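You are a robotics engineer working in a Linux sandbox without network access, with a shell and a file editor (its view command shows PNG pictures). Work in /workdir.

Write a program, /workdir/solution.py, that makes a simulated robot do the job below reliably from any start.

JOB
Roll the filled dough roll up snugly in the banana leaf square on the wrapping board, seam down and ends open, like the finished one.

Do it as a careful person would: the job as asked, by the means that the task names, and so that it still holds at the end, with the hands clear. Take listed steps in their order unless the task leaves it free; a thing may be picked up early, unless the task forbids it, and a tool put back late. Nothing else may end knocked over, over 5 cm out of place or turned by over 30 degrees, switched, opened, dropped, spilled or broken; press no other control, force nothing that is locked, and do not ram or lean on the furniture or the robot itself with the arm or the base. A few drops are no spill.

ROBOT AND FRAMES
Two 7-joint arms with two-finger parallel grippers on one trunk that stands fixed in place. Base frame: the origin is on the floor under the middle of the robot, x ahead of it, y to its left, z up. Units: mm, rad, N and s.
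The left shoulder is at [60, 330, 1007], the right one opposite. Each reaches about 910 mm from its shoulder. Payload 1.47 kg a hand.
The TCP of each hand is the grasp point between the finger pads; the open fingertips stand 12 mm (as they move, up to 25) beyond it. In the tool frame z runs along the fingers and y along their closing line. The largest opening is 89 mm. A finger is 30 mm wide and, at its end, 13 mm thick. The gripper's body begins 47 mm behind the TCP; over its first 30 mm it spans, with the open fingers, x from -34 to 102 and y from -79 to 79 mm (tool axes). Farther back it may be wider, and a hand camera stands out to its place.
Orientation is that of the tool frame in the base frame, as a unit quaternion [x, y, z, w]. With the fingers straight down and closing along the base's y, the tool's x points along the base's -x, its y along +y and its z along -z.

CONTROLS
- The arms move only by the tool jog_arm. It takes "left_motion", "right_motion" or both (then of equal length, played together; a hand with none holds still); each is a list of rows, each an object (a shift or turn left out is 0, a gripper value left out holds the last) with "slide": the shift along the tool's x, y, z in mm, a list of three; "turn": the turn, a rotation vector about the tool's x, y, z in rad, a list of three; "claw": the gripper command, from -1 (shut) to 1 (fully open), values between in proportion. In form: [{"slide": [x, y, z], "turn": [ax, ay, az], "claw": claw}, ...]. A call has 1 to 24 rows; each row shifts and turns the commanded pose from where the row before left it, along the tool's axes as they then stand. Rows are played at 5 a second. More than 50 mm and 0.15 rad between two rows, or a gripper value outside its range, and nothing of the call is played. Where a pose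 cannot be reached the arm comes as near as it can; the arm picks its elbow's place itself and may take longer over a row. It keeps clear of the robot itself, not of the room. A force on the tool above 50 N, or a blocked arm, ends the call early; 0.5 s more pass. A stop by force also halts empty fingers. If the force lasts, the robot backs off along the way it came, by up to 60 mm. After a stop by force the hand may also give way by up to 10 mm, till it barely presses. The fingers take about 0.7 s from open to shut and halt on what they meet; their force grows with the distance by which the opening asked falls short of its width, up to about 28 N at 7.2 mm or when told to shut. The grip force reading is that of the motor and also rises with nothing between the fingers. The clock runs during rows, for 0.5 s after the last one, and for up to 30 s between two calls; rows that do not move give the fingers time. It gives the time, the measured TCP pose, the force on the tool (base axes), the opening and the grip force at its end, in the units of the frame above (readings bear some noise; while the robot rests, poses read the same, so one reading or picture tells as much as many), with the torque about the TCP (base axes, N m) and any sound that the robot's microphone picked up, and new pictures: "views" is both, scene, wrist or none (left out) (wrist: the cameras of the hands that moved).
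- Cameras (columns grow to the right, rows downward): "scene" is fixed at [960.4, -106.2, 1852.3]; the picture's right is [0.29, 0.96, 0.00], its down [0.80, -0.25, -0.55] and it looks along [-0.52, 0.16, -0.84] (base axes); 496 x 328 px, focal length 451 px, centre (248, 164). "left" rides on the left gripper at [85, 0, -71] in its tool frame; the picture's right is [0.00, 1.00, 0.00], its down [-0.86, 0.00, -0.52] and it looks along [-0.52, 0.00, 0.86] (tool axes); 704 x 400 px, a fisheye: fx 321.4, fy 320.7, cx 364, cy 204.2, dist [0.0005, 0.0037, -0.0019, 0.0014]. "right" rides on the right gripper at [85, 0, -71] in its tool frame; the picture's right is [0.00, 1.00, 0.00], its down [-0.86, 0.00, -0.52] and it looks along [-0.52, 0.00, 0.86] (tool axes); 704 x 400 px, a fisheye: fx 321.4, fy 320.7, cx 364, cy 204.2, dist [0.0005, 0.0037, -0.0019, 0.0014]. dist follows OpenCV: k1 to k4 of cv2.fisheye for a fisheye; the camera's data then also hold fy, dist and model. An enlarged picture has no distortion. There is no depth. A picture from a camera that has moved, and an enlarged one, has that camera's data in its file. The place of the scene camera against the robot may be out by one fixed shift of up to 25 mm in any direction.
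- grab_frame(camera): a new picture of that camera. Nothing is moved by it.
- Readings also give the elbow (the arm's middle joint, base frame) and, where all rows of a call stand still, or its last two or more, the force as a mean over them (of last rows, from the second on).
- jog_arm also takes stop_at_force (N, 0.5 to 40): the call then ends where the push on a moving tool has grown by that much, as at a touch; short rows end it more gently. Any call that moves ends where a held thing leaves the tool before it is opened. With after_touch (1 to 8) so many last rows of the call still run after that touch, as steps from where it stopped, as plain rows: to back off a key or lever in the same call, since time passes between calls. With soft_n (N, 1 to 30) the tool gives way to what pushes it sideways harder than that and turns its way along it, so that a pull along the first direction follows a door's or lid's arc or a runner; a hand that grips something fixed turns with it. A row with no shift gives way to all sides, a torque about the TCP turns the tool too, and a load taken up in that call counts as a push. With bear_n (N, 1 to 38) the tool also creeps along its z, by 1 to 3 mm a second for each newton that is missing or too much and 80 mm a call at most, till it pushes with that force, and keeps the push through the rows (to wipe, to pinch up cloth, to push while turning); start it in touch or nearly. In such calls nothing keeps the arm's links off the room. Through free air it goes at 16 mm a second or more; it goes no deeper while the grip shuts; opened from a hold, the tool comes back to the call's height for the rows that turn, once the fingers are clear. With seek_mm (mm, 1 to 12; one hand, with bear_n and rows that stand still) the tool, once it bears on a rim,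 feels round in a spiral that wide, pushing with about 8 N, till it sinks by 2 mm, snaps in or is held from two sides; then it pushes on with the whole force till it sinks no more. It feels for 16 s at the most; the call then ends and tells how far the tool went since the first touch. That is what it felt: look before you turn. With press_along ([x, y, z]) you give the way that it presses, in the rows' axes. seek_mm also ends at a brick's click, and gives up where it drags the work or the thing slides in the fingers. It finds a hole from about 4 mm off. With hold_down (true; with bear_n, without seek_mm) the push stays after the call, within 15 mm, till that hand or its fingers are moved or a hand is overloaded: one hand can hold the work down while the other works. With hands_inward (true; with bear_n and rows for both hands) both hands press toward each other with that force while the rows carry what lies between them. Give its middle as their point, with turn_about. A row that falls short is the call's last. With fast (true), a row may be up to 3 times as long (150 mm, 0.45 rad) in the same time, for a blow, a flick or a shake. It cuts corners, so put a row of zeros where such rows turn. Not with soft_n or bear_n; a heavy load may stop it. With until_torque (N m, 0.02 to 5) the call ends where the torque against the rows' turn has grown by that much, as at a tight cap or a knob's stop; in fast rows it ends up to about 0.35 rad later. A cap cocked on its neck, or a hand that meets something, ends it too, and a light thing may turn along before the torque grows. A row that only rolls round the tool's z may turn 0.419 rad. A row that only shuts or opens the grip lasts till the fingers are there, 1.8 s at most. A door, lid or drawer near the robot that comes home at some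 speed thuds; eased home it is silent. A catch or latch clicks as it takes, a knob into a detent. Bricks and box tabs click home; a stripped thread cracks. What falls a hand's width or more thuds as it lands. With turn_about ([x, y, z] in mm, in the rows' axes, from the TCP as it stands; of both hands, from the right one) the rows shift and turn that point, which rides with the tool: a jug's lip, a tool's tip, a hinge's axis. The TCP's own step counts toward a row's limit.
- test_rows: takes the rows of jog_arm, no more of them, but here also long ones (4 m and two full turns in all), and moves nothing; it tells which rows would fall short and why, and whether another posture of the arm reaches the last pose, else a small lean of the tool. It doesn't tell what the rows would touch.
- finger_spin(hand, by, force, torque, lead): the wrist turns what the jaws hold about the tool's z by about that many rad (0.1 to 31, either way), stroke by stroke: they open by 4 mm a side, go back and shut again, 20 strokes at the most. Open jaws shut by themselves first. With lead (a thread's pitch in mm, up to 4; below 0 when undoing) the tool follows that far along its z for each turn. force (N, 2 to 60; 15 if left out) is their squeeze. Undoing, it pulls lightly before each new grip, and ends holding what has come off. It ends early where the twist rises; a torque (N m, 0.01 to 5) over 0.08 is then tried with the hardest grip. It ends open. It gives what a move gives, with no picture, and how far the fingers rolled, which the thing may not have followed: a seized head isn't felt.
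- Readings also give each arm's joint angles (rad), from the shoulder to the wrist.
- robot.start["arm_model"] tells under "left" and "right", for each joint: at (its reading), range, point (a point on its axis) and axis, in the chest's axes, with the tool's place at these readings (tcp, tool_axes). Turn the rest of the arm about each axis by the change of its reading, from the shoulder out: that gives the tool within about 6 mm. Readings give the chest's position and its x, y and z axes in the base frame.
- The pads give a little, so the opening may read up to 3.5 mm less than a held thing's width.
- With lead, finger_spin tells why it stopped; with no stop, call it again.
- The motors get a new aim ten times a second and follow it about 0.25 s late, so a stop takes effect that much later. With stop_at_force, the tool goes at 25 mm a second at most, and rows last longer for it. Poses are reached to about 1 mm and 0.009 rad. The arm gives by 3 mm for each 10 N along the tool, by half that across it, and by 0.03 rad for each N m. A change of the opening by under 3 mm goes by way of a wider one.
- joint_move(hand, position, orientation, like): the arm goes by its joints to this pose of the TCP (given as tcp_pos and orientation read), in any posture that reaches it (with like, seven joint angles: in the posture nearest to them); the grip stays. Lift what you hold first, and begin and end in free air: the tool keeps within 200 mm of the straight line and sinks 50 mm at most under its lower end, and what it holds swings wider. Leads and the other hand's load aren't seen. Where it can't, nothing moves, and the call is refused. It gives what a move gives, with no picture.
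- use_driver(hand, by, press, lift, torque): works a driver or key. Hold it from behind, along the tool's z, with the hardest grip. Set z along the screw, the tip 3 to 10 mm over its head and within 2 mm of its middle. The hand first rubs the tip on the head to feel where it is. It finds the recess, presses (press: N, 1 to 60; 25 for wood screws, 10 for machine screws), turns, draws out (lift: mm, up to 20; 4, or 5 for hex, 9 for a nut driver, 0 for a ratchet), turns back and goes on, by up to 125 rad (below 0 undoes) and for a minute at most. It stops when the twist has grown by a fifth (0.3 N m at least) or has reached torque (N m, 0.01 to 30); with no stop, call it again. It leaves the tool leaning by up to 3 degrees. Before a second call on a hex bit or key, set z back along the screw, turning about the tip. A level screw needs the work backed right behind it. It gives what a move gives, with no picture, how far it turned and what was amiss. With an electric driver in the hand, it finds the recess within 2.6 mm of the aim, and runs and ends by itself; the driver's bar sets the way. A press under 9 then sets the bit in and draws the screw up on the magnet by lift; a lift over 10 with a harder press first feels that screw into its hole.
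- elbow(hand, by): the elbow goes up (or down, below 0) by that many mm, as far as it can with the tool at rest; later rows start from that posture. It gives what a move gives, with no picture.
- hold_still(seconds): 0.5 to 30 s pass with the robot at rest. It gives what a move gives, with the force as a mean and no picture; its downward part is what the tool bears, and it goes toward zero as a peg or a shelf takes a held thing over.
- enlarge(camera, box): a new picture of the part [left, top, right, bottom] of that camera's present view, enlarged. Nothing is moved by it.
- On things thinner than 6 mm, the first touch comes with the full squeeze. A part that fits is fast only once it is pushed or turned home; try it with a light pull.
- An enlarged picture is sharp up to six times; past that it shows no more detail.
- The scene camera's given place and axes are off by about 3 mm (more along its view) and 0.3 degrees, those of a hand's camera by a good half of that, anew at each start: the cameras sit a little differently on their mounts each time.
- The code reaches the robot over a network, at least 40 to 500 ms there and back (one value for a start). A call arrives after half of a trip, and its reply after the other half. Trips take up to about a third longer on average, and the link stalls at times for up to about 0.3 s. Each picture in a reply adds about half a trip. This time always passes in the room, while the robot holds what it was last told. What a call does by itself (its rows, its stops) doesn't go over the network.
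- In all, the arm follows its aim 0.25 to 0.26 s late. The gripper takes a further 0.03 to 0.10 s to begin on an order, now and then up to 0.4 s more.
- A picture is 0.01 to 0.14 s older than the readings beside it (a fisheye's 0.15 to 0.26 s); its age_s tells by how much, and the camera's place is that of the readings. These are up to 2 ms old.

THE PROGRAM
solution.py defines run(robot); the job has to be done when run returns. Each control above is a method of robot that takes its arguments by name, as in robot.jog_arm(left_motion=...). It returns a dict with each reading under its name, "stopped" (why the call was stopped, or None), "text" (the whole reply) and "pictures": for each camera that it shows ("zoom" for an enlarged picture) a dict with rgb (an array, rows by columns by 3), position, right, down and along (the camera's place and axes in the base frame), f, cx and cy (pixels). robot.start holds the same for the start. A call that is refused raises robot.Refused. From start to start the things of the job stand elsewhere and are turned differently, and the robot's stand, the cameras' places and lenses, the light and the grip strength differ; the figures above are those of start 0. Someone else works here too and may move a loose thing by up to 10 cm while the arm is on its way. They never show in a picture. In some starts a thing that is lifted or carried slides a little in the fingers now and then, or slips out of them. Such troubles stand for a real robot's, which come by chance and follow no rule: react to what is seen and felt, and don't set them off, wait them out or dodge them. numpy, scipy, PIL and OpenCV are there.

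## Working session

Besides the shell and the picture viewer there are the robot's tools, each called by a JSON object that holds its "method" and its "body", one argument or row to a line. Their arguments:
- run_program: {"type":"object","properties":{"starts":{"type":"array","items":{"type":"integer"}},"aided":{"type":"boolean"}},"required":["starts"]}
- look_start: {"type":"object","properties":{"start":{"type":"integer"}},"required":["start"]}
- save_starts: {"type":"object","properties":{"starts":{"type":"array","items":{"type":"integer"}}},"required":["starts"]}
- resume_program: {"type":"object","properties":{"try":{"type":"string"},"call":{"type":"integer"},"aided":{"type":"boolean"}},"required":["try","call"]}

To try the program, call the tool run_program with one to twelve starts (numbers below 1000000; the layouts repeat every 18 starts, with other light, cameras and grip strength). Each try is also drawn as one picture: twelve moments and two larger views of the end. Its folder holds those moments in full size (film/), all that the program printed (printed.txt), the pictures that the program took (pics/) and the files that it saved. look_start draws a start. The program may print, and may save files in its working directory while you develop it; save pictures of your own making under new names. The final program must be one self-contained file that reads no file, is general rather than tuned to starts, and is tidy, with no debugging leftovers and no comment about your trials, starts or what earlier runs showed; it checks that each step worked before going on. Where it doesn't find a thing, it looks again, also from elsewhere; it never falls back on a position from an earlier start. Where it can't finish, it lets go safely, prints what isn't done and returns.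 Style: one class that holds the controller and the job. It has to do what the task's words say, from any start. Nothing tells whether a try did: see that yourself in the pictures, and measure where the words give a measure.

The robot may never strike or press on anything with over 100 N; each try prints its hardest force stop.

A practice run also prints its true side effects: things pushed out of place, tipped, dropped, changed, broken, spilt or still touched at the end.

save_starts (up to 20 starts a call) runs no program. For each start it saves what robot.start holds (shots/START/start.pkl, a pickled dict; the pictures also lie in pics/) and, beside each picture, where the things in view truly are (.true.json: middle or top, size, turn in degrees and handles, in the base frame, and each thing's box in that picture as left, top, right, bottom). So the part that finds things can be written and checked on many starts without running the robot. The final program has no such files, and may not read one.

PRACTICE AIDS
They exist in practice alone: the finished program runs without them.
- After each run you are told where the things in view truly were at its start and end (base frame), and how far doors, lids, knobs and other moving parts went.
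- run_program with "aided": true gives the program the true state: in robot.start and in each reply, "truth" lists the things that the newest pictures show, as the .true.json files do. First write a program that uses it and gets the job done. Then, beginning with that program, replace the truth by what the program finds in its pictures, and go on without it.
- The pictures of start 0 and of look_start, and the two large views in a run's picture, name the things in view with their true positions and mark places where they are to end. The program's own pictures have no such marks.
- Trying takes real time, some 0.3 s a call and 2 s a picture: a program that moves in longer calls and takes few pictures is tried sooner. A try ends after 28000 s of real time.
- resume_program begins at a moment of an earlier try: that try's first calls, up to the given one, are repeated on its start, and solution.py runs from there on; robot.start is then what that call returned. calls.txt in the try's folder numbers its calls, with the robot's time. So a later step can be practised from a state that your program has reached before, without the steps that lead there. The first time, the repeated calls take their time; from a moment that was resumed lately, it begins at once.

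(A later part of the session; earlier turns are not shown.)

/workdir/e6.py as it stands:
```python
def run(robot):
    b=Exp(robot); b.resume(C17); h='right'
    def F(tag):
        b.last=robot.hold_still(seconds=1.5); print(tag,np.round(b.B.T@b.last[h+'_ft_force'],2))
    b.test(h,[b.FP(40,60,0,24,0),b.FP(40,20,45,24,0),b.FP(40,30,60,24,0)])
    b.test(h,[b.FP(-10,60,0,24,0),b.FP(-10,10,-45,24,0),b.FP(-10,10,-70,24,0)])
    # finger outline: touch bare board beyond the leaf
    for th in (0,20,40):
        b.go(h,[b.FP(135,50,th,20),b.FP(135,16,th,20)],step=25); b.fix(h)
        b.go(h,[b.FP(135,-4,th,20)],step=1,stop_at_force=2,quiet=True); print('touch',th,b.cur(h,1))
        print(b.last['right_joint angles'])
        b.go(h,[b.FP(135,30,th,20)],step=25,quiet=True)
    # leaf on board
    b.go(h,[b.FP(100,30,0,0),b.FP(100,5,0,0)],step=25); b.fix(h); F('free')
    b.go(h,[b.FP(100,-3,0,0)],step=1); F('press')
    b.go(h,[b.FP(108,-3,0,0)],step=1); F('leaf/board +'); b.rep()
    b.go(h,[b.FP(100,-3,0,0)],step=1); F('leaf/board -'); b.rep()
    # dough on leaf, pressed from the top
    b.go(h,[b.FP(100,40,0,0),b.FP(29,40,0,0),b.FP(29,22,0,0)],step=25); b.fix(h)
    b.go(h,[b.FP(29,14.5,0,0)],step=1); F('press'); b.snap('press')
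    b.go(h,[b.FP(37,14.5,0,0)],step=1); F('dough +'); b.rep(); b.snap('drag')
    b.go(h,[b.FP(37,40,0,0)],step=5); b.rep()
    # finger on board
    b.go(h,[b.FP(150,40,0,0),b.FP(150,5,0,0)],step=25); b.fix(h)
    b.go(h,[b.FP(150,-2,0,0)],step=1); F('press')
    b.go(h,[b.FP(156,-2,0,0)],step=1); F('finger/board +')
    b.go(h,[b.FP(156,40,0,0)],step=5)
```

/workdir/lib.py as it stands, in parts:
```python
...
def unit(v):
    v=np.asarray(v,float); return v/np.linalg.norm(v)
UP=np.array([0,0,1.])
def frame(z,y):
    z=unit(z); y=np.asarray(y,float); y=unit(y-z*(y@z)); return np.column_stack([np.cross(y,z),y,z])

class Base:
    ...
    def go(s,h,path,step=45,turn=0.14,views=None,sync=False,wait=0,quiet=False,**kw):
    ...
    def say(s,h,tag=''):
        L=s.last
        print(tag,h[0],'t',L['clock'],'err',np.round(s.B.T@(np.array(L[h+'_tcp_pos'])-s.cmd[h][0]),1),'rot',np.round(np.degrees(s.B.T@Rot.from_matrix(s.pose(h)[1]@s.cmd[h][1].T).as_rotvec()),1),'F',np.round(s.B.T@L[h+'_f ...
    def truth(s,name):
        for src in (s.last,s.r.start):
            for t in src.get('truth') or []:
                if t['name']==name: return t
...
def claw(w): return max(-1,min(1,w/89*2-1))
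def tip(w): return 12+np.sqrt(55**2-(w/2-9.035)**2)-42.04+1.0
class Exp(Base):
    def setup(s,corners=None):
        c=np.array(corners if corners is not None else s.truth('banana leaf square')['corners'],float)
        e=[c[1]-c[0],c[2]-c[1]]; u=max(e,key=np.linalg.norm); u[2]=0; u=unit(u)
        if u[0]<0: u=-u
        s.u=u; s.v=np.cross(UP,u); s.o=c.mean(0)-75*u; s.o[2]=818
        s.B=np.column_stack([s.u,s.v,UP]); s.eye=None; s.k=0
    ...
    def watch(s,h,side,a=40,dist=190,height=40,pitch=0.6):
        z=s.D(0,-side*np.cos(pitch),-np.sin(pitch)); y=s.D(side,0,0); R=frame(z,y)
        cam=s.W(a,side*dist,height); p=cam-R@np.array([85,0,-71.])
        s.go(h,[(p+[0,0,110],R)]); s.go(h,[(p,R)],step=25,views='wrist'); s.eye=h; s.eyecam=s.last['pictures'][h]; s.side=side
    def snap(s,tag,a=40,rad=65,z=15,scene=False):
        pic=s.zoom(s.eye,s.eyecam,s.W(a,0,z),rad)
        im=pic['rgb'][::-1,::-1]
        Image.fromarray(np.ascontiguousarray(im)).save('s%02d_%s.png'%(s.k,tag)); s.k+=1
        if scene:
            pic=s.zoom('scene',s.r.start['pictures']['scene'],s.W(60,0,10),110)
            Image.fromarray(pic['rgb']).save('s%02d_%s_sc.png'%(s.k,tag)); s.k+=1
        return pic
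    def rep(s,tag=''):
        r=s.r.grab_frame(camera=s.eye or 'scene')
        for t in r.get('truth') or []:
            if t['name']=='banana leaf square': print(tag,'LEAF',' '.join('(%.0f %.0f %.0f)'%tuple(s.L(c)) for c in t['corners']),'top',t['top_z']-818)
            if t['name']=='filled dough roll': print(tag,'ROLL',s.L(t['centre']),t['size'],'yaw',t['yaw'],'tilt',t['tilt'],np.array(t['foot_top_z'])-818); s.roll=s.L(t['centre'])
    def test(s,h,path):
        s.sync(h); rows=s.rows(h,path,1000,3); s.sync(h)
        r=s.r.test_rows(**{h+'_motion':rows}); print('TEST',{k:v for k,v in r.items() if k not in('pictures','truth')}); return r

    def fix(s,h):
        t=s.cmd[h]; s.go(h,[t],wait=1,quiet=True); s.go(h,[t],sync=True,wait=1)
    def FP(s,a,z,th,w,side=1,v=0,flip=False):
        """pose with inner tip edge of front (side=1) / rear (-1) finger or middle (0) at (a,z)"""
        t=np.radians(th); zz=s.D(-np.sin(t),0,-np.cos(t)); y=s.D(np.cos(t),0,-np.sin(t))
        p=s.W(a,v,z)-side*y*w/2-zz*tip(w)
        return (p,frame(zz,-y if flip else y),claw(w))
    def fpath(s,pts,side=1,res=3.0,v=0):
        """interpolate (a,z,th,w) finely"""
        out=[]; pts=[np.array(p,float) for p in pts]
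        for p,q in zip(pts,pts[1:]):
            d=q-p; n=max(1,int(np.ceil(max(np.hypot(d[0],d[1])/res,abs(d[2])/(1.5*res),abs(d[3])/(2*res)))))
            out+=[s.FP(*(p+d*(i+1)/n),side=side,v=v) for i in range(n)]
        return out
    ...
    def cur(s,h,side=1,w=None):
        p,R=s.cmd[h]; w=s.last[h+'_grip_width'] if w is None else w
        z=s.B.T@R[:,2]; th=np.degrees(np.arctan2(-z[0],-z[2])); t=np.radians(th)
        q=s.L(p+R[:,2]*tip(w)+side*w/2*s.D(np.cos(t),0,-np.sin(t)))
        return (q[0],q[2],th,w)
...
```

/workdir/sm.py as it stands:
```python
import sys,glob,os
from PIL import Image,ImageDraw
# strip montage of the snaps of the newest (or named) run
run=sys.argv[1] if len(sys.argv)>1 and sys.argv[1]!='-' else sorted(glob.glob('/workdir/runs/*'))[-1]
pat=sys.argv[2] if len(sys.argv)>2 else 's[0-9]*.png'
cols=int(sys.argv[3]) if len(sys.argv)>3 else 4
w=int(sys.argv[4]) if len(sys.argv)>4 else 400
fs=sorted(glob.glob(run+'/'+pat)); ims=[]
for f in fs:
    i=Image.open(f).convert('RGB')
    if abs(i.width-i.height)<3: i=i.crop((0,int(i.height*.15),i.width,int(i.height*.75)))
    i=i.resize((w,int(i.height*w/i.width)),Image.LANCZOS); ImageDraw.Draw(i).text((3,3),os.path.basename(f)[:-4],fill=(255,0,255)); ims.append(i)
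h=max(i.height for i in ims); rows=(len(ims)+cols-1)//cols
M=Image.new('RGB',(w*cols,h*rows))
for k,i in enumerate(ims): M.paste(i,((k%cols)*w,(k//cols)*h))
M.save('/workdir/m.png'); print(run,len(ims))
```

```bash
cd /workdir; cat > kin.py <<'E'
import numpy as np, pickle, json
from scipy.spatial.transform import Rotation as Rot
from lib import frame,unit,UP,tip
def rodr(a,t):
    K=np.array([[0,-a[2],a[1]],[a[2],0,-a[0]],[-a[1],a[0],0]]); return np.eye(3)+np.sin(t)*K+(1-np.cos(t))*K@K
class Arm:
    def __init__(s,st,h):
        m=st['arm_model'][h]; s.q0=np.array(m['at']); s.rng=np.array(m['range']); c=np.array(st['chest position'])
        s.pt=np.array(m['point'])+c; s.ax=np.array([unit(a) for a in m['axis']]); s.tcp=np.array(m['tcp'])+c; s.R=np.array(m['tool_axes']).T
    def fk(s,q):
        R=np.eye(3); t=np.zeros(3); P=[];A=[]
        for i in range(7):
            P.append(R@s.pt[i]+t); A.append(R@s.ax[i]); r=rodr(s.ax[i],q[i]-s.q0[i]); t=R@(s.pt[i]-r@s.pt[i])+t; R=R@r
        return R@s.tcp+t,R@s.R,np.array(P),np.array(A)
    def ik(s,p,R,q=None,n=80):
        q=(s.q0 if q is None else q).copy()
        for _ in range(n):
            x,X,P,A=s.fk(q); e=np.r_[p-x,200*Rot.from_matrix(R@X.T).as_rotvec()]
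            if np.linalg.norm(e)<.3: break
            J=np.vstack([np.cross(A,x-P).T,200*A.T]); d=J.T@np.linalg.solve(J@J.T+100*np.eye(6),e)
            q=q+d*min(1,.3/np.abs(d).max()); q[:6]=np.clip(q[:6],s.rng[:6,0],s.rng[:6,1])
        return q,np.linalg.norm(e)
def layout(s):
    th={}
    for c in ['scene','left','right']:
        for t in json.load(open(f'shots/{s}/pics/000_{c}.true.json'))['things']: th[t['name']]=t
    c=np.array(th['banana leaf square']['corners']); u=max([c[1]-c[0],c[2]-c[1]],key=np.linalg.norm); u=unit(u)*np.sign(u[0])
    return th,c.mean(0)-75*u,u,np.cross(UP,u),pickle.load(open(f'shots/{s}/start.pkl','rb'))
if __name__=='__main__':
    for s in range(18):
        th,o,u,v,st=layout(s); out='%2d '%s
        for h in ('right','left'):
            a=Arm(st,h)
            for psi in ((0,) if h=='right' else (0,25)):
              for uu in (0,50,90):
                ok=[]
                for sg in (1,-1):
                    q=None; last=None
                    for t in ([-30,-25,-20,-15,-10,-5]+list(range(0,65,5)) if sg>0 else range(0,-65,-5)):
                        T=Rot.from_rotvec(v*np.radians(t)).as_matrix()@Rot.from_rotvec(-u*np.radians(psi)).as_matrix()
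                        R=T@frame(-UP,u); q,e=a.ik(o+uu*u+UP*10-R[:,2]*25,R,q)
                        if e<1 and q[3]>0.55: last=t
                        elif last is not None: break
                    ok.append(last)
                out+=' %s%d/%d:%s..%s'%(h[0],psi,uu,ok[1],ok[0])
              out+=' |'
        print(out, 'tub',np.round([(np.array(th['starch tub lid']['centre'])-o)@x for x in (u,v)]))
E
time python3 kin.py
```

```text
 0  r0/0:-60..30 r0/50:-60..20 r0/90:-60..10 | l0/0:-60..60 l0/50:-60..60 l0/90:-60..50 | l25/0:-60..60 l25/50:-60..60 l25/90:-60..60 | tub [269. 105.]
 1  r0/0:-60..20 r0/50:-60..10 r0/90:-60..0 | l0/0:-60..55 l0/50:-60..40 l0/90:-60..30 | l25/0:-60..60 l25/50:-60..60 l25/90:-60..60 | tub [292.  81.]
 2  r0/0:-60..30 r0/50:-60..20 r0/90:-60..10 | l0/0:None..None l0/50:None..None l0/90:None..None | l25/0:-60..60 l25/50:-60..60 l25/90:-60..60 | tub [302. 101.]
 3  r0/0:-60..15 r0/50:-60..5 r0/90:-60..-5 | l0/0:-50..15 l0/50:-60..0 l0/90:None..-5 | l25/0:-60..60 l25/50:-60..60 l25/90:-60..60 | tub [282. 108.]
 4  r0/0:-60..30 r0/50:-60..20 r0/90:-60..10 | l0/0:-60..35 l0/50:-60..25 l0/90:-60..15 | l25/0:-60..60 l25/50:-60..60 l25/90:-60..60 | tub [300.  90.]
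 5  r0/0:-60..25 r0/50:-60..25 r0/90:-60..15 | l0/0:None..None l0/50:None..None l0/90:None..None | l25/0:-60..60 l25/50:-60..60 l25/90:-60..60 | tub [294.  76.]
 6  r0/0:-60..25 r0/50:-60..15 r0/90:-60..5 | l0/0:-60..35 l0/50:-60..20 l0/90:-60..10 | l25/0:-60..60 l25/50:-60..60 l25/90:-60..60 | tub [260. 103.]
 7  r0/0:-60..30 r0/50:-60..15 r0/90:-60..10 | l0/0:-35..50 l0/50:-50..35 l0/90:-60..20 | l25/0:-60..60 l25/50:-60..60 l25/90:-60..60 | tub [290.  88.]
 8  r0/0:-60..60 r0/50:-60..60 r0/90:-60..60 | l0/0:-60..50 l0/50:-60..35 l0/90:-60..25 | l25/0:-60..30 l25/50:-60..60 l25/90:-60..55 | tub [254. 104.]
 9  r0/0:-60..35 r0/50:-60..25 r0/90:-60..15 | l0/0:None..None l0/50:None..None l0/90:None..None | l25/0:-60..60 l25/50:-60..60 l25/90:-60..60 | tub [272.  97.]
10  r0/0:-60..60 r0/50:-60..60 r0/90:-60..60 | l0/0:-60..40 l0/50:-60..30 l0/90:-60..20 | l25/0:-60..60 l25/50:-60..50 l25/90:-60..40 | tub [234. 150.]
11  r0/0:-60..35 r0/50:-60..25 r0/90:-60..15 | l0/0:-50..30 l0/50:None..15 l0/90:None..5 | l25/0:-5..60 l25/50:-20..60 l25/90:-30..60 | tub [273. 104.]
12  r0/0:-60..40 r0/50:-60..30 r0/90:-60..20 | l0/0:None..55 l0/50:None..40 l0/90:None..25 | l25/0:-15..60 l25/50:-30..60 l25/90:-40..60 | tub [287. 106.]
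13  r0/0:-60..40 r0/50:-60..35 r0/90:-60..25 | l0/0:None..None l0/50:None..None l0/90:None..None | l25/0:-60..60 l25/50:-60..60 l25/90:-60..60 | tub [278. 112.]
14  r0/0:-60..20 r0/50:-60..10 r0/90:-60..5 | l0/0:-60..20 l0/50:-60..10 l0/90:-60..0 | l25/0:-60..60 l25/50:-60..60 l25/90:-60..55 | tub [246. 115.]
15  r0/0:-60..40 r0/50:-60..35 r0/90:-60..30 | l0/0:None..None l0/50:None..None l0/90:None..None | l25/0:-60..60 l25/50:-60..60 l25/90:-60..60 | tub [300.  95.]
16  r0/0:-60..45 r0/50:-60..35 r0/90:-60..25 | l0/0:-60..60 l0/50:-60..60 l0/90:-60..50 | l25/0:-60..60 l25/50:-60..60 l25/90:-60..60 | tub [296. 105.]
17  r0/0:-60..50 r0/50:-60..35 r0/90:-60..30 | l0/0:-60..60 l0/50:-60..60 l0/90:-60..60 | l25/0:-60..60 l25/50:-60..60 l25/90:-60..60 | tub [303. 100.]
real	1m15.198s
user	1m9.951s
sys	0m0.267s
```

```bash
cd /workdir; python3 - <<'E'
s=open('e6.py').read()
s=s.replace("for th in (0,20,40):","for th in (-30,-45):").replace("b.FP(135,50,th,20),b.FP(135,16,th,20)","b.FP(145,50,th,20,-1),b.FP(145,16,th,20,-1)").replace("b.FP(135,-4,th,20)","b.FP(145,-4,th,20,-1)").replace("b.cur(h,1)","b.cur(h,-1)").replace("b.FP(135,30,th,20)","b.FP(145,50,th,20,-1)")
s=s.replace("    b.test(","    #b.test(")
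open('e6.py','w').write(s)
E
cat lib.py e6.py > solution.py
```

```text
(no output)
```

{"method": "resume_program", "body": {
  "try": "007_start17",
  "call": 25,
  "aided": true
}}

```text
start 17: the program ran to its end; ended at 103 s after 43 calls; force stops 0; side effects: none; picture: runs/010_start17/film.png
truly, at the start (base frame, mm): banana leaf square middle [532.0, -34.0, 818.0]; filled dough roll middle [369.0, 200.0, 813.0], turned -43.0 degrees; wrapping board middle [534.0, -32.0, 809.0], turned -45.0 degrees; blue saucer middle [369.0, 200.0, 808.0], turned 137.0 degrees; finished leaf roll middle [710.0, -202.0, 815.0], turned -53.0 degrees; white saucer middle [711.0, -202.0, 808.0], turned 135.0 degrees; starch tub lid middle [622.0, 198.0, 897.0], turned 135.0 degrees; starch tub middle [622.0, 198.0, 850.0], turned 135.0 degrees; steel mixing bowl middle [544.0, 403.0, 845.0], turned 135.0 degrees
truly, at the end (base frame, mm): banana leaf square middle [516.0, -65.0, 818.0]; filled dough roll middle [505.0, -62.0, 827.0], turned -43.0 degrees; wrapping board middle [534.0, -32.0, 809.0], turned -45.0 degrees; blue saucer middle [369.0, 200.0, 808.0], turned 137.0 degrees; starch tub lid middle [622.0, 198.0, 897.0], turned 135.0 degrees; starch tub middle [622.0, 198.0, 850.0], turned 135.0 degrees; finished leaf roll middle [710.0, -202.0, 815.0], turned -53.0 degrees; white saucer middle [711.0, -202.0, 808.0], turned 135.0 degrees; bean tub lid middle [718.0, 315.0, 897.0], turned 135.0 degrees; bean tub middle [718.0, 315.0, 850.0], turned 135.0 degrees; steel mixing bowl middle [544.0, 403.0, 845.0], turned 135.0 degrees
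ouch -30 (np.float64(146.1), np.float64(4.0), np.float64(-29.761049995422116), 19.6)
[-0.045, 0.515, 0.595, 2.046, -0.571, 0.188, -1.401]
 r t 47.6 err [0.5 0.1 0.6] rot [-0.1 -0.3  0.3] F [ 0.1 -0.5  0.3] w 19.6 g 0.0
 r t 49.8 err [ 0.3  0.  -0.1] rot [ 0.2  0.1 -0.4] F [-0.5 -0.4  0.1] w 19.6 g 0.1
STOP stopped in row 12 (right hand): the force on the tool changed by as mu
touch -45 (np.float64(144.1), np.float64(6.3), np.float64(-44.811007282127825), 19.6)
[0.18, 0.478, 0.278, 2.229, -0.51, -0.321, -1.424]
 r t 56.0 err [ 0.5 -0.1  0.5] rot [ 0.2 -0.2  0.1] F [ 0.   0.4 -0.6] w 0.2 g 22.9
 r t 58.0 err [-0.7  0.1  0.1] rot [-0.1  0.1  0.1] F [-0.3  1.3 -0.4] w 0.2 g 22.8
free [-0.78  0.07 -0.2 ]
 r t 62.2 err [0.4 0.4 3.2] rot [-0.3 -0.1  0.1] F [-1.5  0.1  4.7] w 0.2 g 23.1
press [-0.07 -0.64  4.6 ]
 r t 66.7 err [0.3 0.5 3.3] rot [-0.3  0.   0.2] F [-1.7 -0.1  4.5] w 0.2 g 22.6
leaf/board + [-1.34 -0.07  4.7 ]
 LEAF (-26 58 0) (-27 -56 0) (123 -58 0) (123 58 0) top 0.0
 ROLL [37.9 -1.1  9. ] [72.0, 26.0, 17.0] yaw -44.0 tilt 3 [-1. 18.]
 r t 71.2 err [1.8 0.6 3.3] rot [-0.3 -0.2  0.1] F [ 0.8 -0.8  3.2] w 0.2 g 23.0
leaf/board - [-0.49 -0.49  4.1 ]
 LEAF (-33 58 0) (-34 -57 0) (116 -57 0) (117 57 0) top 0.0
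 ROLL [31.5 -1.8  9. ] [72.0, 26.0, 17.0] yaw -44.0 tilt 3 [-1. 18.]
 r t 75.3 err [-1.9  0.5 -0.2] rot [-0.3  0.   0.1] F [-0.1 -1.2 -0.1] w 0.2 g 22.7
 r t 77.2 err [ 0.6  0.4 -0.1] rot [-0.3  0.   0.1] F [-0.2 -0.1 -0.5] w 0.2 g 22.5
 r t 79.3 err [ 1.7 -0.1  1.1] rot [-0.3  0.   0.1] F [-0.2 -0.1  2.4] w 0.2 g 21.9
press [-0.64  0.49  2.6 ]
 r t 84.2 err [0.3 0.4 1.6] rot [-0.2  0.2  0.2] F [-0.8  0.7  3.4] w 0.2 g 22.5
dough + [-0.35  0.35  2.5 ]
 LEAF (-32 48 0) (-33 -68 0) (117 -69 0) (118 46 0) top 0.0
 ROLL [36.5 -1.1  9. ] [72.0, 26.0, 17.0] yaw -43.0 tilt 11 [-2. 20.]
 r t 88.7 err [0.9 0.5 0.4] rot [-0.3  0.   0.1] F [-0.1 -0.1  0.1] w 0.2 g 23.0
 LEAF (-32 48 0) (-34 -67 0) (117 -69 0) (118 46 0) top 0.0
 ROLL [36.5 -1.1  9. ] [72.0, 26.0, 17.0] yaw -43.0 tilt 10 [-2. 19.]
 r t 90.8 err [1.3 0.1 1.6] rot [-0.   0.1  0.1] F [ 0.  -0.1  0.2] w 0.2 g 23.0
 r t 92.8 err [ 0.5  0.3 -0.1] rot [-0.   0.1  0.1] F [ 0.1  0.1 -0.3] w 0.2 g 22.6
 r t 94.7 err [ 1.7 -0.3  1.1] rot [ 0.  -0.1  0.1] F [1.5 0.2 2.6] w 0.2 g 22.7
press [1.98 0.28 3.2 ]
 r t 98.5 err [ 1.2 -0.2  1.1] rot [-0.   0.1  0.1] F [-3.2 -0.6  6.3] w 0.2 g 21.7
finger/board + [-3.75  0.64  5.9 ]
 r t 102.9 err [ 0.8 -0.8 -0.7] rot [-0.1 -0.   0.1] F [0.9 0.1 0.6] w 0.2 g 22.7
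```

```bash
cd /workdir; cat $(ls -d runs/* | tail -1)/printed.txt | grep -v "^ r t" | head -40
```

```text
STOP stopped in row 14 (right hand): the force on the tool changed by as mu
touch -30 (np.float64(146.1), np.float64(4.0), np.float64(-29.761049995422116), 19.6)
[-0.045, 0.515, 0.595, 2.046, -0.571, 0.188, -1.401]
STOP stopped in row 12 (right hand): the force on the tool changed by as mu
touch -45 (np.float64(144.1), np.float64(6.3), np.float64(-44.811007282127825), 19.6)
[0.18, 0.478, 0.278, 2.229, -0.51, -0.321, -1.424]
free [-0.78  0.07 -0.2 ]
press [-0.07 -0.64  4.6 ]
leaf/board + [-1.34 -0.07  4.7 ]
 LEAF (-26 58 0) (-27 -56 0) (123 -58 0) (123 58 0) top 0.0
 ROLL [37.9 -1.1  9. ] [72.0, 26.0, 17.0] yaw -44.0 tilt 3 [-1. 18.]
leaf/board - [-0.49 -0.49  4.1 ]
 LEAF (-33 58 0) (-34 -57 0) (116 -57 0) (117 57 0) top 0.0
 ROLL [31.5 -1.8  9. ] [72.0, 26.0, 17.0] yaw -44.0 tilt 3 [-1. 18.]
press [-0.64  0.49  2.6 ]
dough + [-0.35  0.35  2.5 ]
 LEAF (-32 48 0) (-33 -68 0) (117 -69 0) (118 46 0) top 0.0
 ROLL [36.5 -1.1  9. ] [72.0, 26.0, 17.0] yaw -43.0 tilt 11 [-2. 20.]
 LEAF (-32 48 0) (-34 -67 0) (117 -69 0) (118 46 0) top 0.0
 ROLL [36.5 -1.1  9. ] [72.0, 26.0, 17.0] yaw -43.0 tilt 10 [-2. 19.]
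press [1.98 0.28 3.2 ]
finger/board + [-3.75  0.64  5.9 ]
```

```bash
cd /workdir; cat >> lib.py <<'E'
C8=[[366.0, -194.0, 818.0], [515.0, -204.0, 818.0], [523.0, -89.0, 818.0], [374.0, -79.0, 818.0]]
def drag(b,by,at=90):
    h='right'; Q=frame(-UP,b.u)
    b.go(h,[b.FP(at,60,0,40,0),b.FP(at,8,0,40,0)],step=30,quiet=True); b.fix(h)
    b.go(h,[b.FP(at,-5,0,40,0)],step=1,stop_at_force=2,quiet=True); z=b.cur(h,0)[1]; print('touch',z)
    b.go(h,[b.FP(at+by,z-.3,0,40,0)],step=4,wait=1)
    b.go(h,[b.FP(at+by,40,0,40,0)],step=10,quiet=True)
def fetch(b,at):
    h='right'; t=b.truth('filled dough roll'); roll=np.array(t['centre']); a=np.radians(t['yaw']); ax=np.array([np.cos(a),np.sin(a),0])
    y=np.cross(UP,ax); y*=np.sign(y@[.5,1,0]); R=frame(-UP,y)
    b.go(h,[(b.cmd[h][0]+[0,0,60],b.cmd[h][1]),(roll+[0,0,110],R,claw(40))],quiet=True); g=roll+[0,0,tip(26)-3]
    b.go(h,[(g+[0,0,18],R)],step=20,quiet=True); b.fix(h); b.go(h,[(g,R)],step=5,quiet=True)
    b.go(h,[(g,R,claw(30)),(g,R,claw(23))],wait=2)
    b.go(h,[(g+[0,0,90],R)],step=20,quiet=True)
    b.go(h,[b.FP(at,90,0,23,0),b.FP(at,20,0,23,0)],step=30,quiet=True); b.fix(h)
    b.go(h,[b.FP(at,6,0,23,0)],step=3,wait=1,quiet=True); b.go(h,[b.FP(at,6,0,36,0)],wait=2,quiet=True)
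    b.go(h,[b.FP(at,60,0,36,0)],step=15,quiet=True)
def run_pts(b,pts,side,S,tag,h='right',res=3.0,v=0):
    for i in range(1,len(pts)):
        b.go(h,b.fpath([pts[i-1][:4],pts[i][:4]],side=side,res=res,v=v),quiet=len(pts[i])<5)
        if len(pts[i])>4: S('%s%d'%(tag,i))
E
cat > e7.py <<'E'
def run(robot):
    b=Exp(robot); b.setup(); h='right'
    S=lambda t:b.snap(t,a=45,rad=55)
    b.go('left',[(b.cmd['left'][0]+[0,200,0],b.cmd['left'][1])])
    drag(b,-32); fetch(b,46)
    b.watch('left',1,a=45,dist=290,height=30); b.rep(); S('start')
    b.go(h,[b.FP(-52,40,-35,0),b.FP(-49,-2,-35,0)],step=25); b.fix(h)
    c=46
    pts=[(-49,-2,-35,0),(-47,-10,-35,0),(-37,-10,-35,0),(-32,2,-35,0),(-23,17,-30,0),(-8,27,-20,0),(c-25,27,-10,0),(c-9,21,0,0,1),(c+7,19.5,0,10),(c+15.5,19,0,40,1),(c+15.5,12,0,40),(c+15,6,0,40,1),(c+14,6,0,28),(c+12,6,0,23,1)]
    run_pts(b,pts,1,S,'w'); b.rep()
    w=23
    pts=[b.cur(h,0,w),(c+1,16,12,w,1),(c+3,26,35,w,1),(c+4,28,55,w,1),(c+10,19,50,w,1),(c+14,13,35,w,1),(c+14,8,15,w,1),(c+13,5.5,0,w,1),(c+13,5.5,0,32,1),(c+13,5.5,0,45,1),(c+13,45,0,45,1)]
    run_pts(b,pts,0,S,'t'); b.rep()
E
cat lib.py e7.py > solution.py
```

```text
(no output)
```

{"method": "run_program", "body": {
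  "starts": [8],
  "aided": true
}}

```text
start 8: the program crashed; ended at 47 s after 21 calls; force stops 0; side effects: none; picture: runs/011_start8/film.png
truly, at the start (base frame, mm): banana leaf square middle [445.0, -141.0, 818.0]; filled dough roll middle [481.0, 163.0, 813.0], turned -176.0 degrees; wrapping board middle [448.0, -142.0, 809.0], turned -94.0 degrees; blue saucer middle [494.0, 120.0, 808.0], turned 111.0 degrees; finished leaf roll middle [410.0, -395.0, 815.0], turned -98.0 degrees; white saucer middle [410.0, -395.0, 808.0], turned 90.0 degrees; starch tub lid middle [630.0, -50.0, 897.0], turned 90.0 degrees; starch tub middle [630.0, -50.0, 850.0], turned 90.0 degrees
truly, at the end (base frame, mm): banana leaf square middle [412.0, -141.0, 818.0]; filled dough roll middle [416.0, -139.0, 827.0], turned 87.0 degrees; wrapping board middle [448.0, -142.0, 809.0], turned -94.0 degrees; blue saucer middle [494.0, 120.0, 808.0], turned 111.0 degrees; starch tub lid middle [630.0, -50.0, 897.0], turned 90.0 degrees; starch tub middle [630.0, -50.0, 850.0], turned 90.0 degrees; finished leaf roll middle [410.0, -395.0, 815.0], turned -98.0 degrees; white saucer middle [410.0, -395.0, 808.0], turned 90.0 degrees; steel mixing bowl middle [720.0, 150.0, 845.0], turned 90.0 degrees; bean tub lid middle [780.0, -35.0, 897.0], turned 90.0 degrees; bean tub middle [780.0, -35.0, 850.0], turned 90.0 degrees
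 l t 2.5 err [2.7 0.5 0.3] rot [ 0.1  0.  -0.1] F [-0.2 -0.3  0.1] w 88.8 g 0.1
 r t 8.8 err [ 0.   0.  -0.1] rot [-0.   0.2  0.1] F [0.4 0.6 0.3] w 40.3 g 0.1
STOP stopped in row 11 (right hand): the force on the tool changed by as mu
touch 0.3
 r t 14.7 err [-1.2 -1.   0.3] rot [ 0.2 -0.2 -0.1] F [ 1.1 -0.   2.8] w 40.3 g 0.1
 r t 24.7 err [-0.9  0.   0.7] rot [-0.1 -0.1  0.1] F [ 0.2  0.8 -0.1] w 40.3 g 0.0
 r t 28.4 err [-0.6  1.5  2.6] rot [ 0.1  0.  -0.2] F [-0.5  0.6  4. ] w 24.4 g 4.0
 r t 37.0 err [0.3 0.7 0.3] rot [-0.2 -0.  -0.1] F [-0.3  0.7 -1.5] w 24.4 g 3.9
NOTE left hand out of reach, approached as far as the arm can: row 12 (row 12: joint 2, 7 at its end (1 is at the shoulder); short by 25.0 mm and 0.14 rad)
 l t 46.5 err [-17.   64.9  33.3] rot [ 9.3 10.1 18.6] F [-0.1 -0.   0.6] w 88.8 g 0.1
Traceback (most recent call last):
  File "solution.py", line 152, in run
    b.watch('left',1,a=45,dist=290,height=30); b.rep(); S('start')
    ~~~~~~~^^^^^^^^^^^^^^^^^^^^^^^^^^^^^^^^^^
  File "solution.py", line 83, in watch
    s.go(h,[(p+[0,0,110],R)]); s.go(h,[(p,R)],step=25,views='wrist'); s.eye=h; s.eyecam=s.last['pictures'][h]; s.side=side
    ~~~~^^^^^^^^^^^^^^^^^^^^^
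  File "solution.py", line 46, in go
    if np.linalg.norm(s.pose(h)[0]-s.cmd[h][0])>12: raise RuntimeError('off target')
                                                    ^^^^^^^^^^^^^^^^^^^^^^^^^^^^^^^^
RuntimeError: off target
```

```bash
cd /workdir; python3 sm.py
```

```text
Traceback (most recent call last):
  File "/workdir/sm.py", line 13, in <module>
    h=max(i.height for i in ims); rows=(len(ims)+cols-1)//cols
ValueError: max() iterable argument is empty
```

View /workdir/m.png

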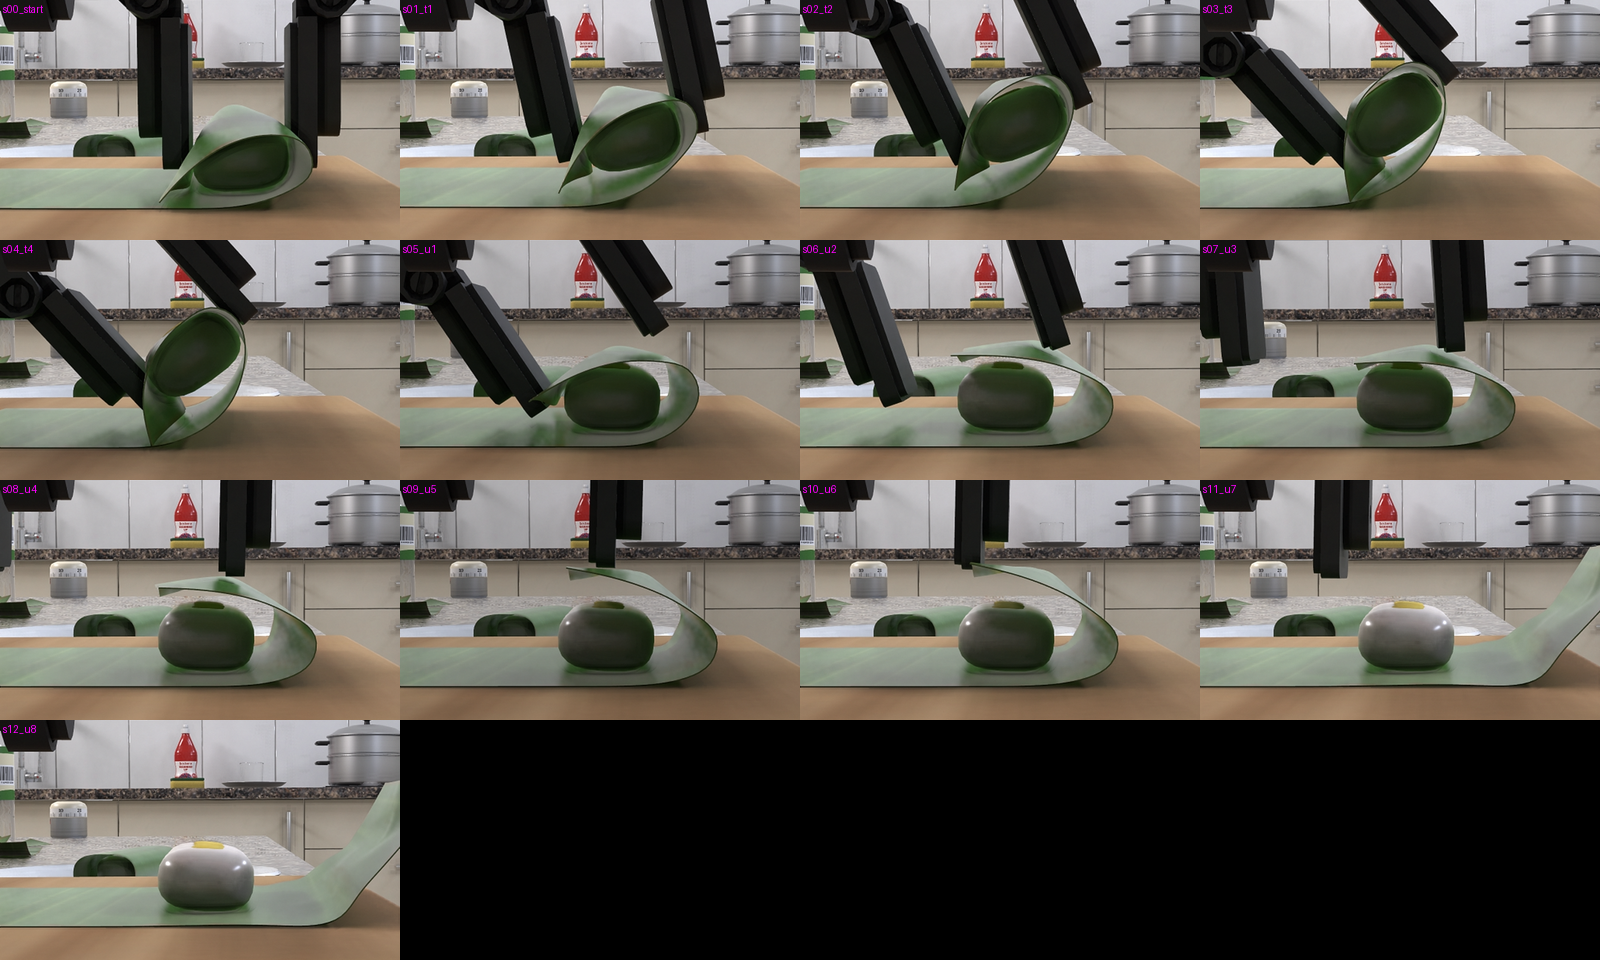

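```bash
cd /workdir; python3 - <<'E'
s=open('lib.py').read()
s=s.replace("s.go(h,[(p+[0,0,110],R)]); s.go(h,[(p,R)],step=25,views='wrist')","s.jm(h,p+[0,0,110],R); s.go(h,[(p,R)],step=25,views='wrist',wait=2)")
s=s.replace("    def snap(","""    def jm(s,h,p,R,like=None):
        k={} if like is None else {'like':list(map(float,like))}
        s.last=s.r.joint_move(hand=h,position=[float(x) for x in p],orientation=[float(x) for x in Rot.from_matrix(R).as_quat()],**k); s.cmd[h]=(np.array(p,float),R); s.say(h,'JM'); print(s.last[h+'_joint angles'])
    def snap(""")
open('lib.py','w').write(s)
s=open('e7.py').read()
s=s.replace("    b.go('left',[(b.cmd['left'][0]+[0,200,0],b.cmd['left'][1])])\n    drag(b,-32); fetch(b,46)\n","")
s=s.replace("b.setup();","b.setup(C8);")
open('e7.py','w').write(s)
E
sed -i 's/^fs=sorted/if os.path.exists("\/workdir\/m.png"): os.remove("\/workdir\/m.png")\nfs=sorted/' sm.py
cat lib.py e7.py > solution.py; tail -3 runs/011_start8/calls.txt
```

```text
19 40.8 s jog_arm
20 42.5 s jog_arm
21 46.5 s jog_arm
```

{"method": "resume_program", "body": {
  "try": "011_start8",
  "call": 20,
  "aided": true
}}

```text
start 8: the program ran to its end; ended at 118 s after 46 calls; force stops 0; side effects: none; picture: runs/012_start8/film.png
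truly, at the start (base frame, mm): banana leaf square middle [445.0, -141.0, 818.0]; filled dough roll middle [481.0, 163.0, 813.0], turned -176.0 degrees; wrapping board middle [448.0, -142.0, 809.0], turned -94.0 degrees; blue saucer middle [494.0, 120.0, 808.0], turned 111.0 degrees; finished leaf roll middle [410.0, -395.0, 815.0], turned -98.0 degrees; white saucer middle [410.0, -395.0, 808.0], turned 90.0 degrees; starch tub lid middle [630.0, -50.0, 897.0], turned 90.0 degrees; starch tub middle [630.0, -50.0, 850.0], turned 90.0 degrees
truly, at the end (base frame, mm): banana leaf square middle [438.0, -147.0, 822.0]; filled dough roll middle [426.0, -142.0, 827.0], turned 86.0 degrees; wrapping board middle [448.0, -142.0, 809.0], turned -94.0 degrees; blue saucer middle [494.0, 120.0, 808.0], turned 111.0 degrees; starch tub lid middle [630.0, -50.0, 897.0], turned 90.0 degrees; starch tub middle [630.0, -50.0, 850.0], turned 90.0 degrees; finished leaf roll middle [410.0, -395.0, 815.0], turned -98.0 degrees; white saucer middle [410.0, -395.0, 808.0], turned 90.0 degrees; steel mixing bowl middle [720.0, 150.0, 845.0], turned 90.0 degrees; bean tub lid middle [780.0, -35.0, 897.0], turned 90.0 degrees; bean tub middle [780.0, -35.0, 850.0], turned 90.0 degrees
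JM l t 47.3 err [ 0.1 -0.8 -0.1] rot [-0.1  0.2 -0.4] F [-0.7  0.4 -0.2] w 88.8 g 0.0
[0.272, -0.143, 0.031, 2.374, 1.187, 1.056, 1.089]
 l t 49.6 err [-0.3 -0.6  0.2] rot [-0.1  0.2 -0.4] F [-0.5  0.8 -0.6] w 88.8 g 0.1
 LEAF (-35 48 0) (-28 -67 0) (122 -58 0) (115 57 0) top 0.0
 ROLL [47.5 -0.3  9. ] [72.0, 26.0, 17.0] yaw 87.0 tilt 2 [ 0. 18.]
 r t 53.7 err [ 1.5  0.1 -0.1] rot [-0.  -0.2 -0.2] F [ 0.3 -0.5 -0.3] w 0.1 g 21.6
 r t 56.3 err [-0.4  1.1 -0.1] rot [-0.  -0.2 -0.2] F [-0.1  0.2 -0.1] w 0.1 g 21.5
 r t 70.8 err [-1.9  1.6 -1.4] rot [ 0.1 -0.1  0. ] F [0.3 0.6 0.3] w 0.1 g 21.2
 r t 76.5 err [-1.4 -0.  -1.7] rot [ 0.1 -0.1  0. ] F [0.8 0.5 0. ] w 40.1 g 0.1
 r t 80.5 err [-2.3  1.6 -1.2] rot [ 0.1 -0.1  0. ] F [0.7 0.2 1.4] w 40.1 g 0.2
 r t 84.8 err [-1.   1.  -0.5] rot [ 0.1 -0.1  0. ] F [0.1 0.3 0.6] w 25.3 g 7.8
 LEAF (12 -65 4) (123 -61 0) (120 53 0) (10 50 6) top 19.0
 ROLL [45.5 -1.5  9. ] [72.0, 26.0, 17.0] yaw 87.0 tilt 3 [ 0. 18.]
 r t 88.2 err [-1.7  1.7 -1. ] rot [-0.4  0.   0.1] F [-0.4  0.6 -0.3] w 25.3 g 10.6
 r t 91.5 err [-1.1  0.4 -1.3] rot [-0.   0.3  0. ] F [-0.3 -1.1 -0.7] w 25.3 g 10.5
STOP stopped in row 5 (right hand): the held thing left the tool; the comma
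 r t 94.5 err [0. 0. 0.] rot [0. 0. 0.] F [-0.4  0.1 -0.4] w 25.3 g 7.9
 r t 97.3 err [-0.2  0.6  1.1] rot [-0.1 -0.5  0.1] F [ 0.8  0.5 -0.3] w 25.3 g 8.2
STOP stopped in row 4 (right hand): the held thing left the tool; the comma
 r t 99.8 err [0. 0. 0.] rot [0. 0. 0.] F [ 0.3 -0.8  0.3] w 25.3 g 8.6
 r t 103.2 err [-0.9 -0.   0.1] rot [-0.2  0.1 -0.1] F [-0.5  0.2 -0.2] w 25.3 g 8.6
 r t 106.1 err [-1.   0.8 -0.6] rot [-0.2 -0.1 -0.1] F [ 0.5  0.2 -0.4] w 25.3 g 8.6
 r t 108.6 err [-0.7  0.6  0.1] rot [-0.3 -0.  -0.1] F [1.  0.2 0.8] w 31.7 g 0.0
 r t 111.3 err [-0.3  0.8 -0.1] rot [-0.3 -0.  -0.1] F [-0.6  0.5 -0.3] w 45.0 g 0.2
 r t 116.0 err [-0.3  0.8  0.3] rot [-0.3 -0.  -0.1] F [ 0.5 -0.6 -0.6] w 45.0 g 0.1
 LEAF (21 49 5) (26 -66 3) (138 -60 0) (131 54 0) top 25.0
 ROLL [56.6 -1.7  9. ] [72.0, 26.0, 17.0] yaw 86.0 tilt 3 [-1. 18.]
```

```bash
cd /workdir; python3 sm.py
```

```text
/workdir/runs/012_start8 15
```

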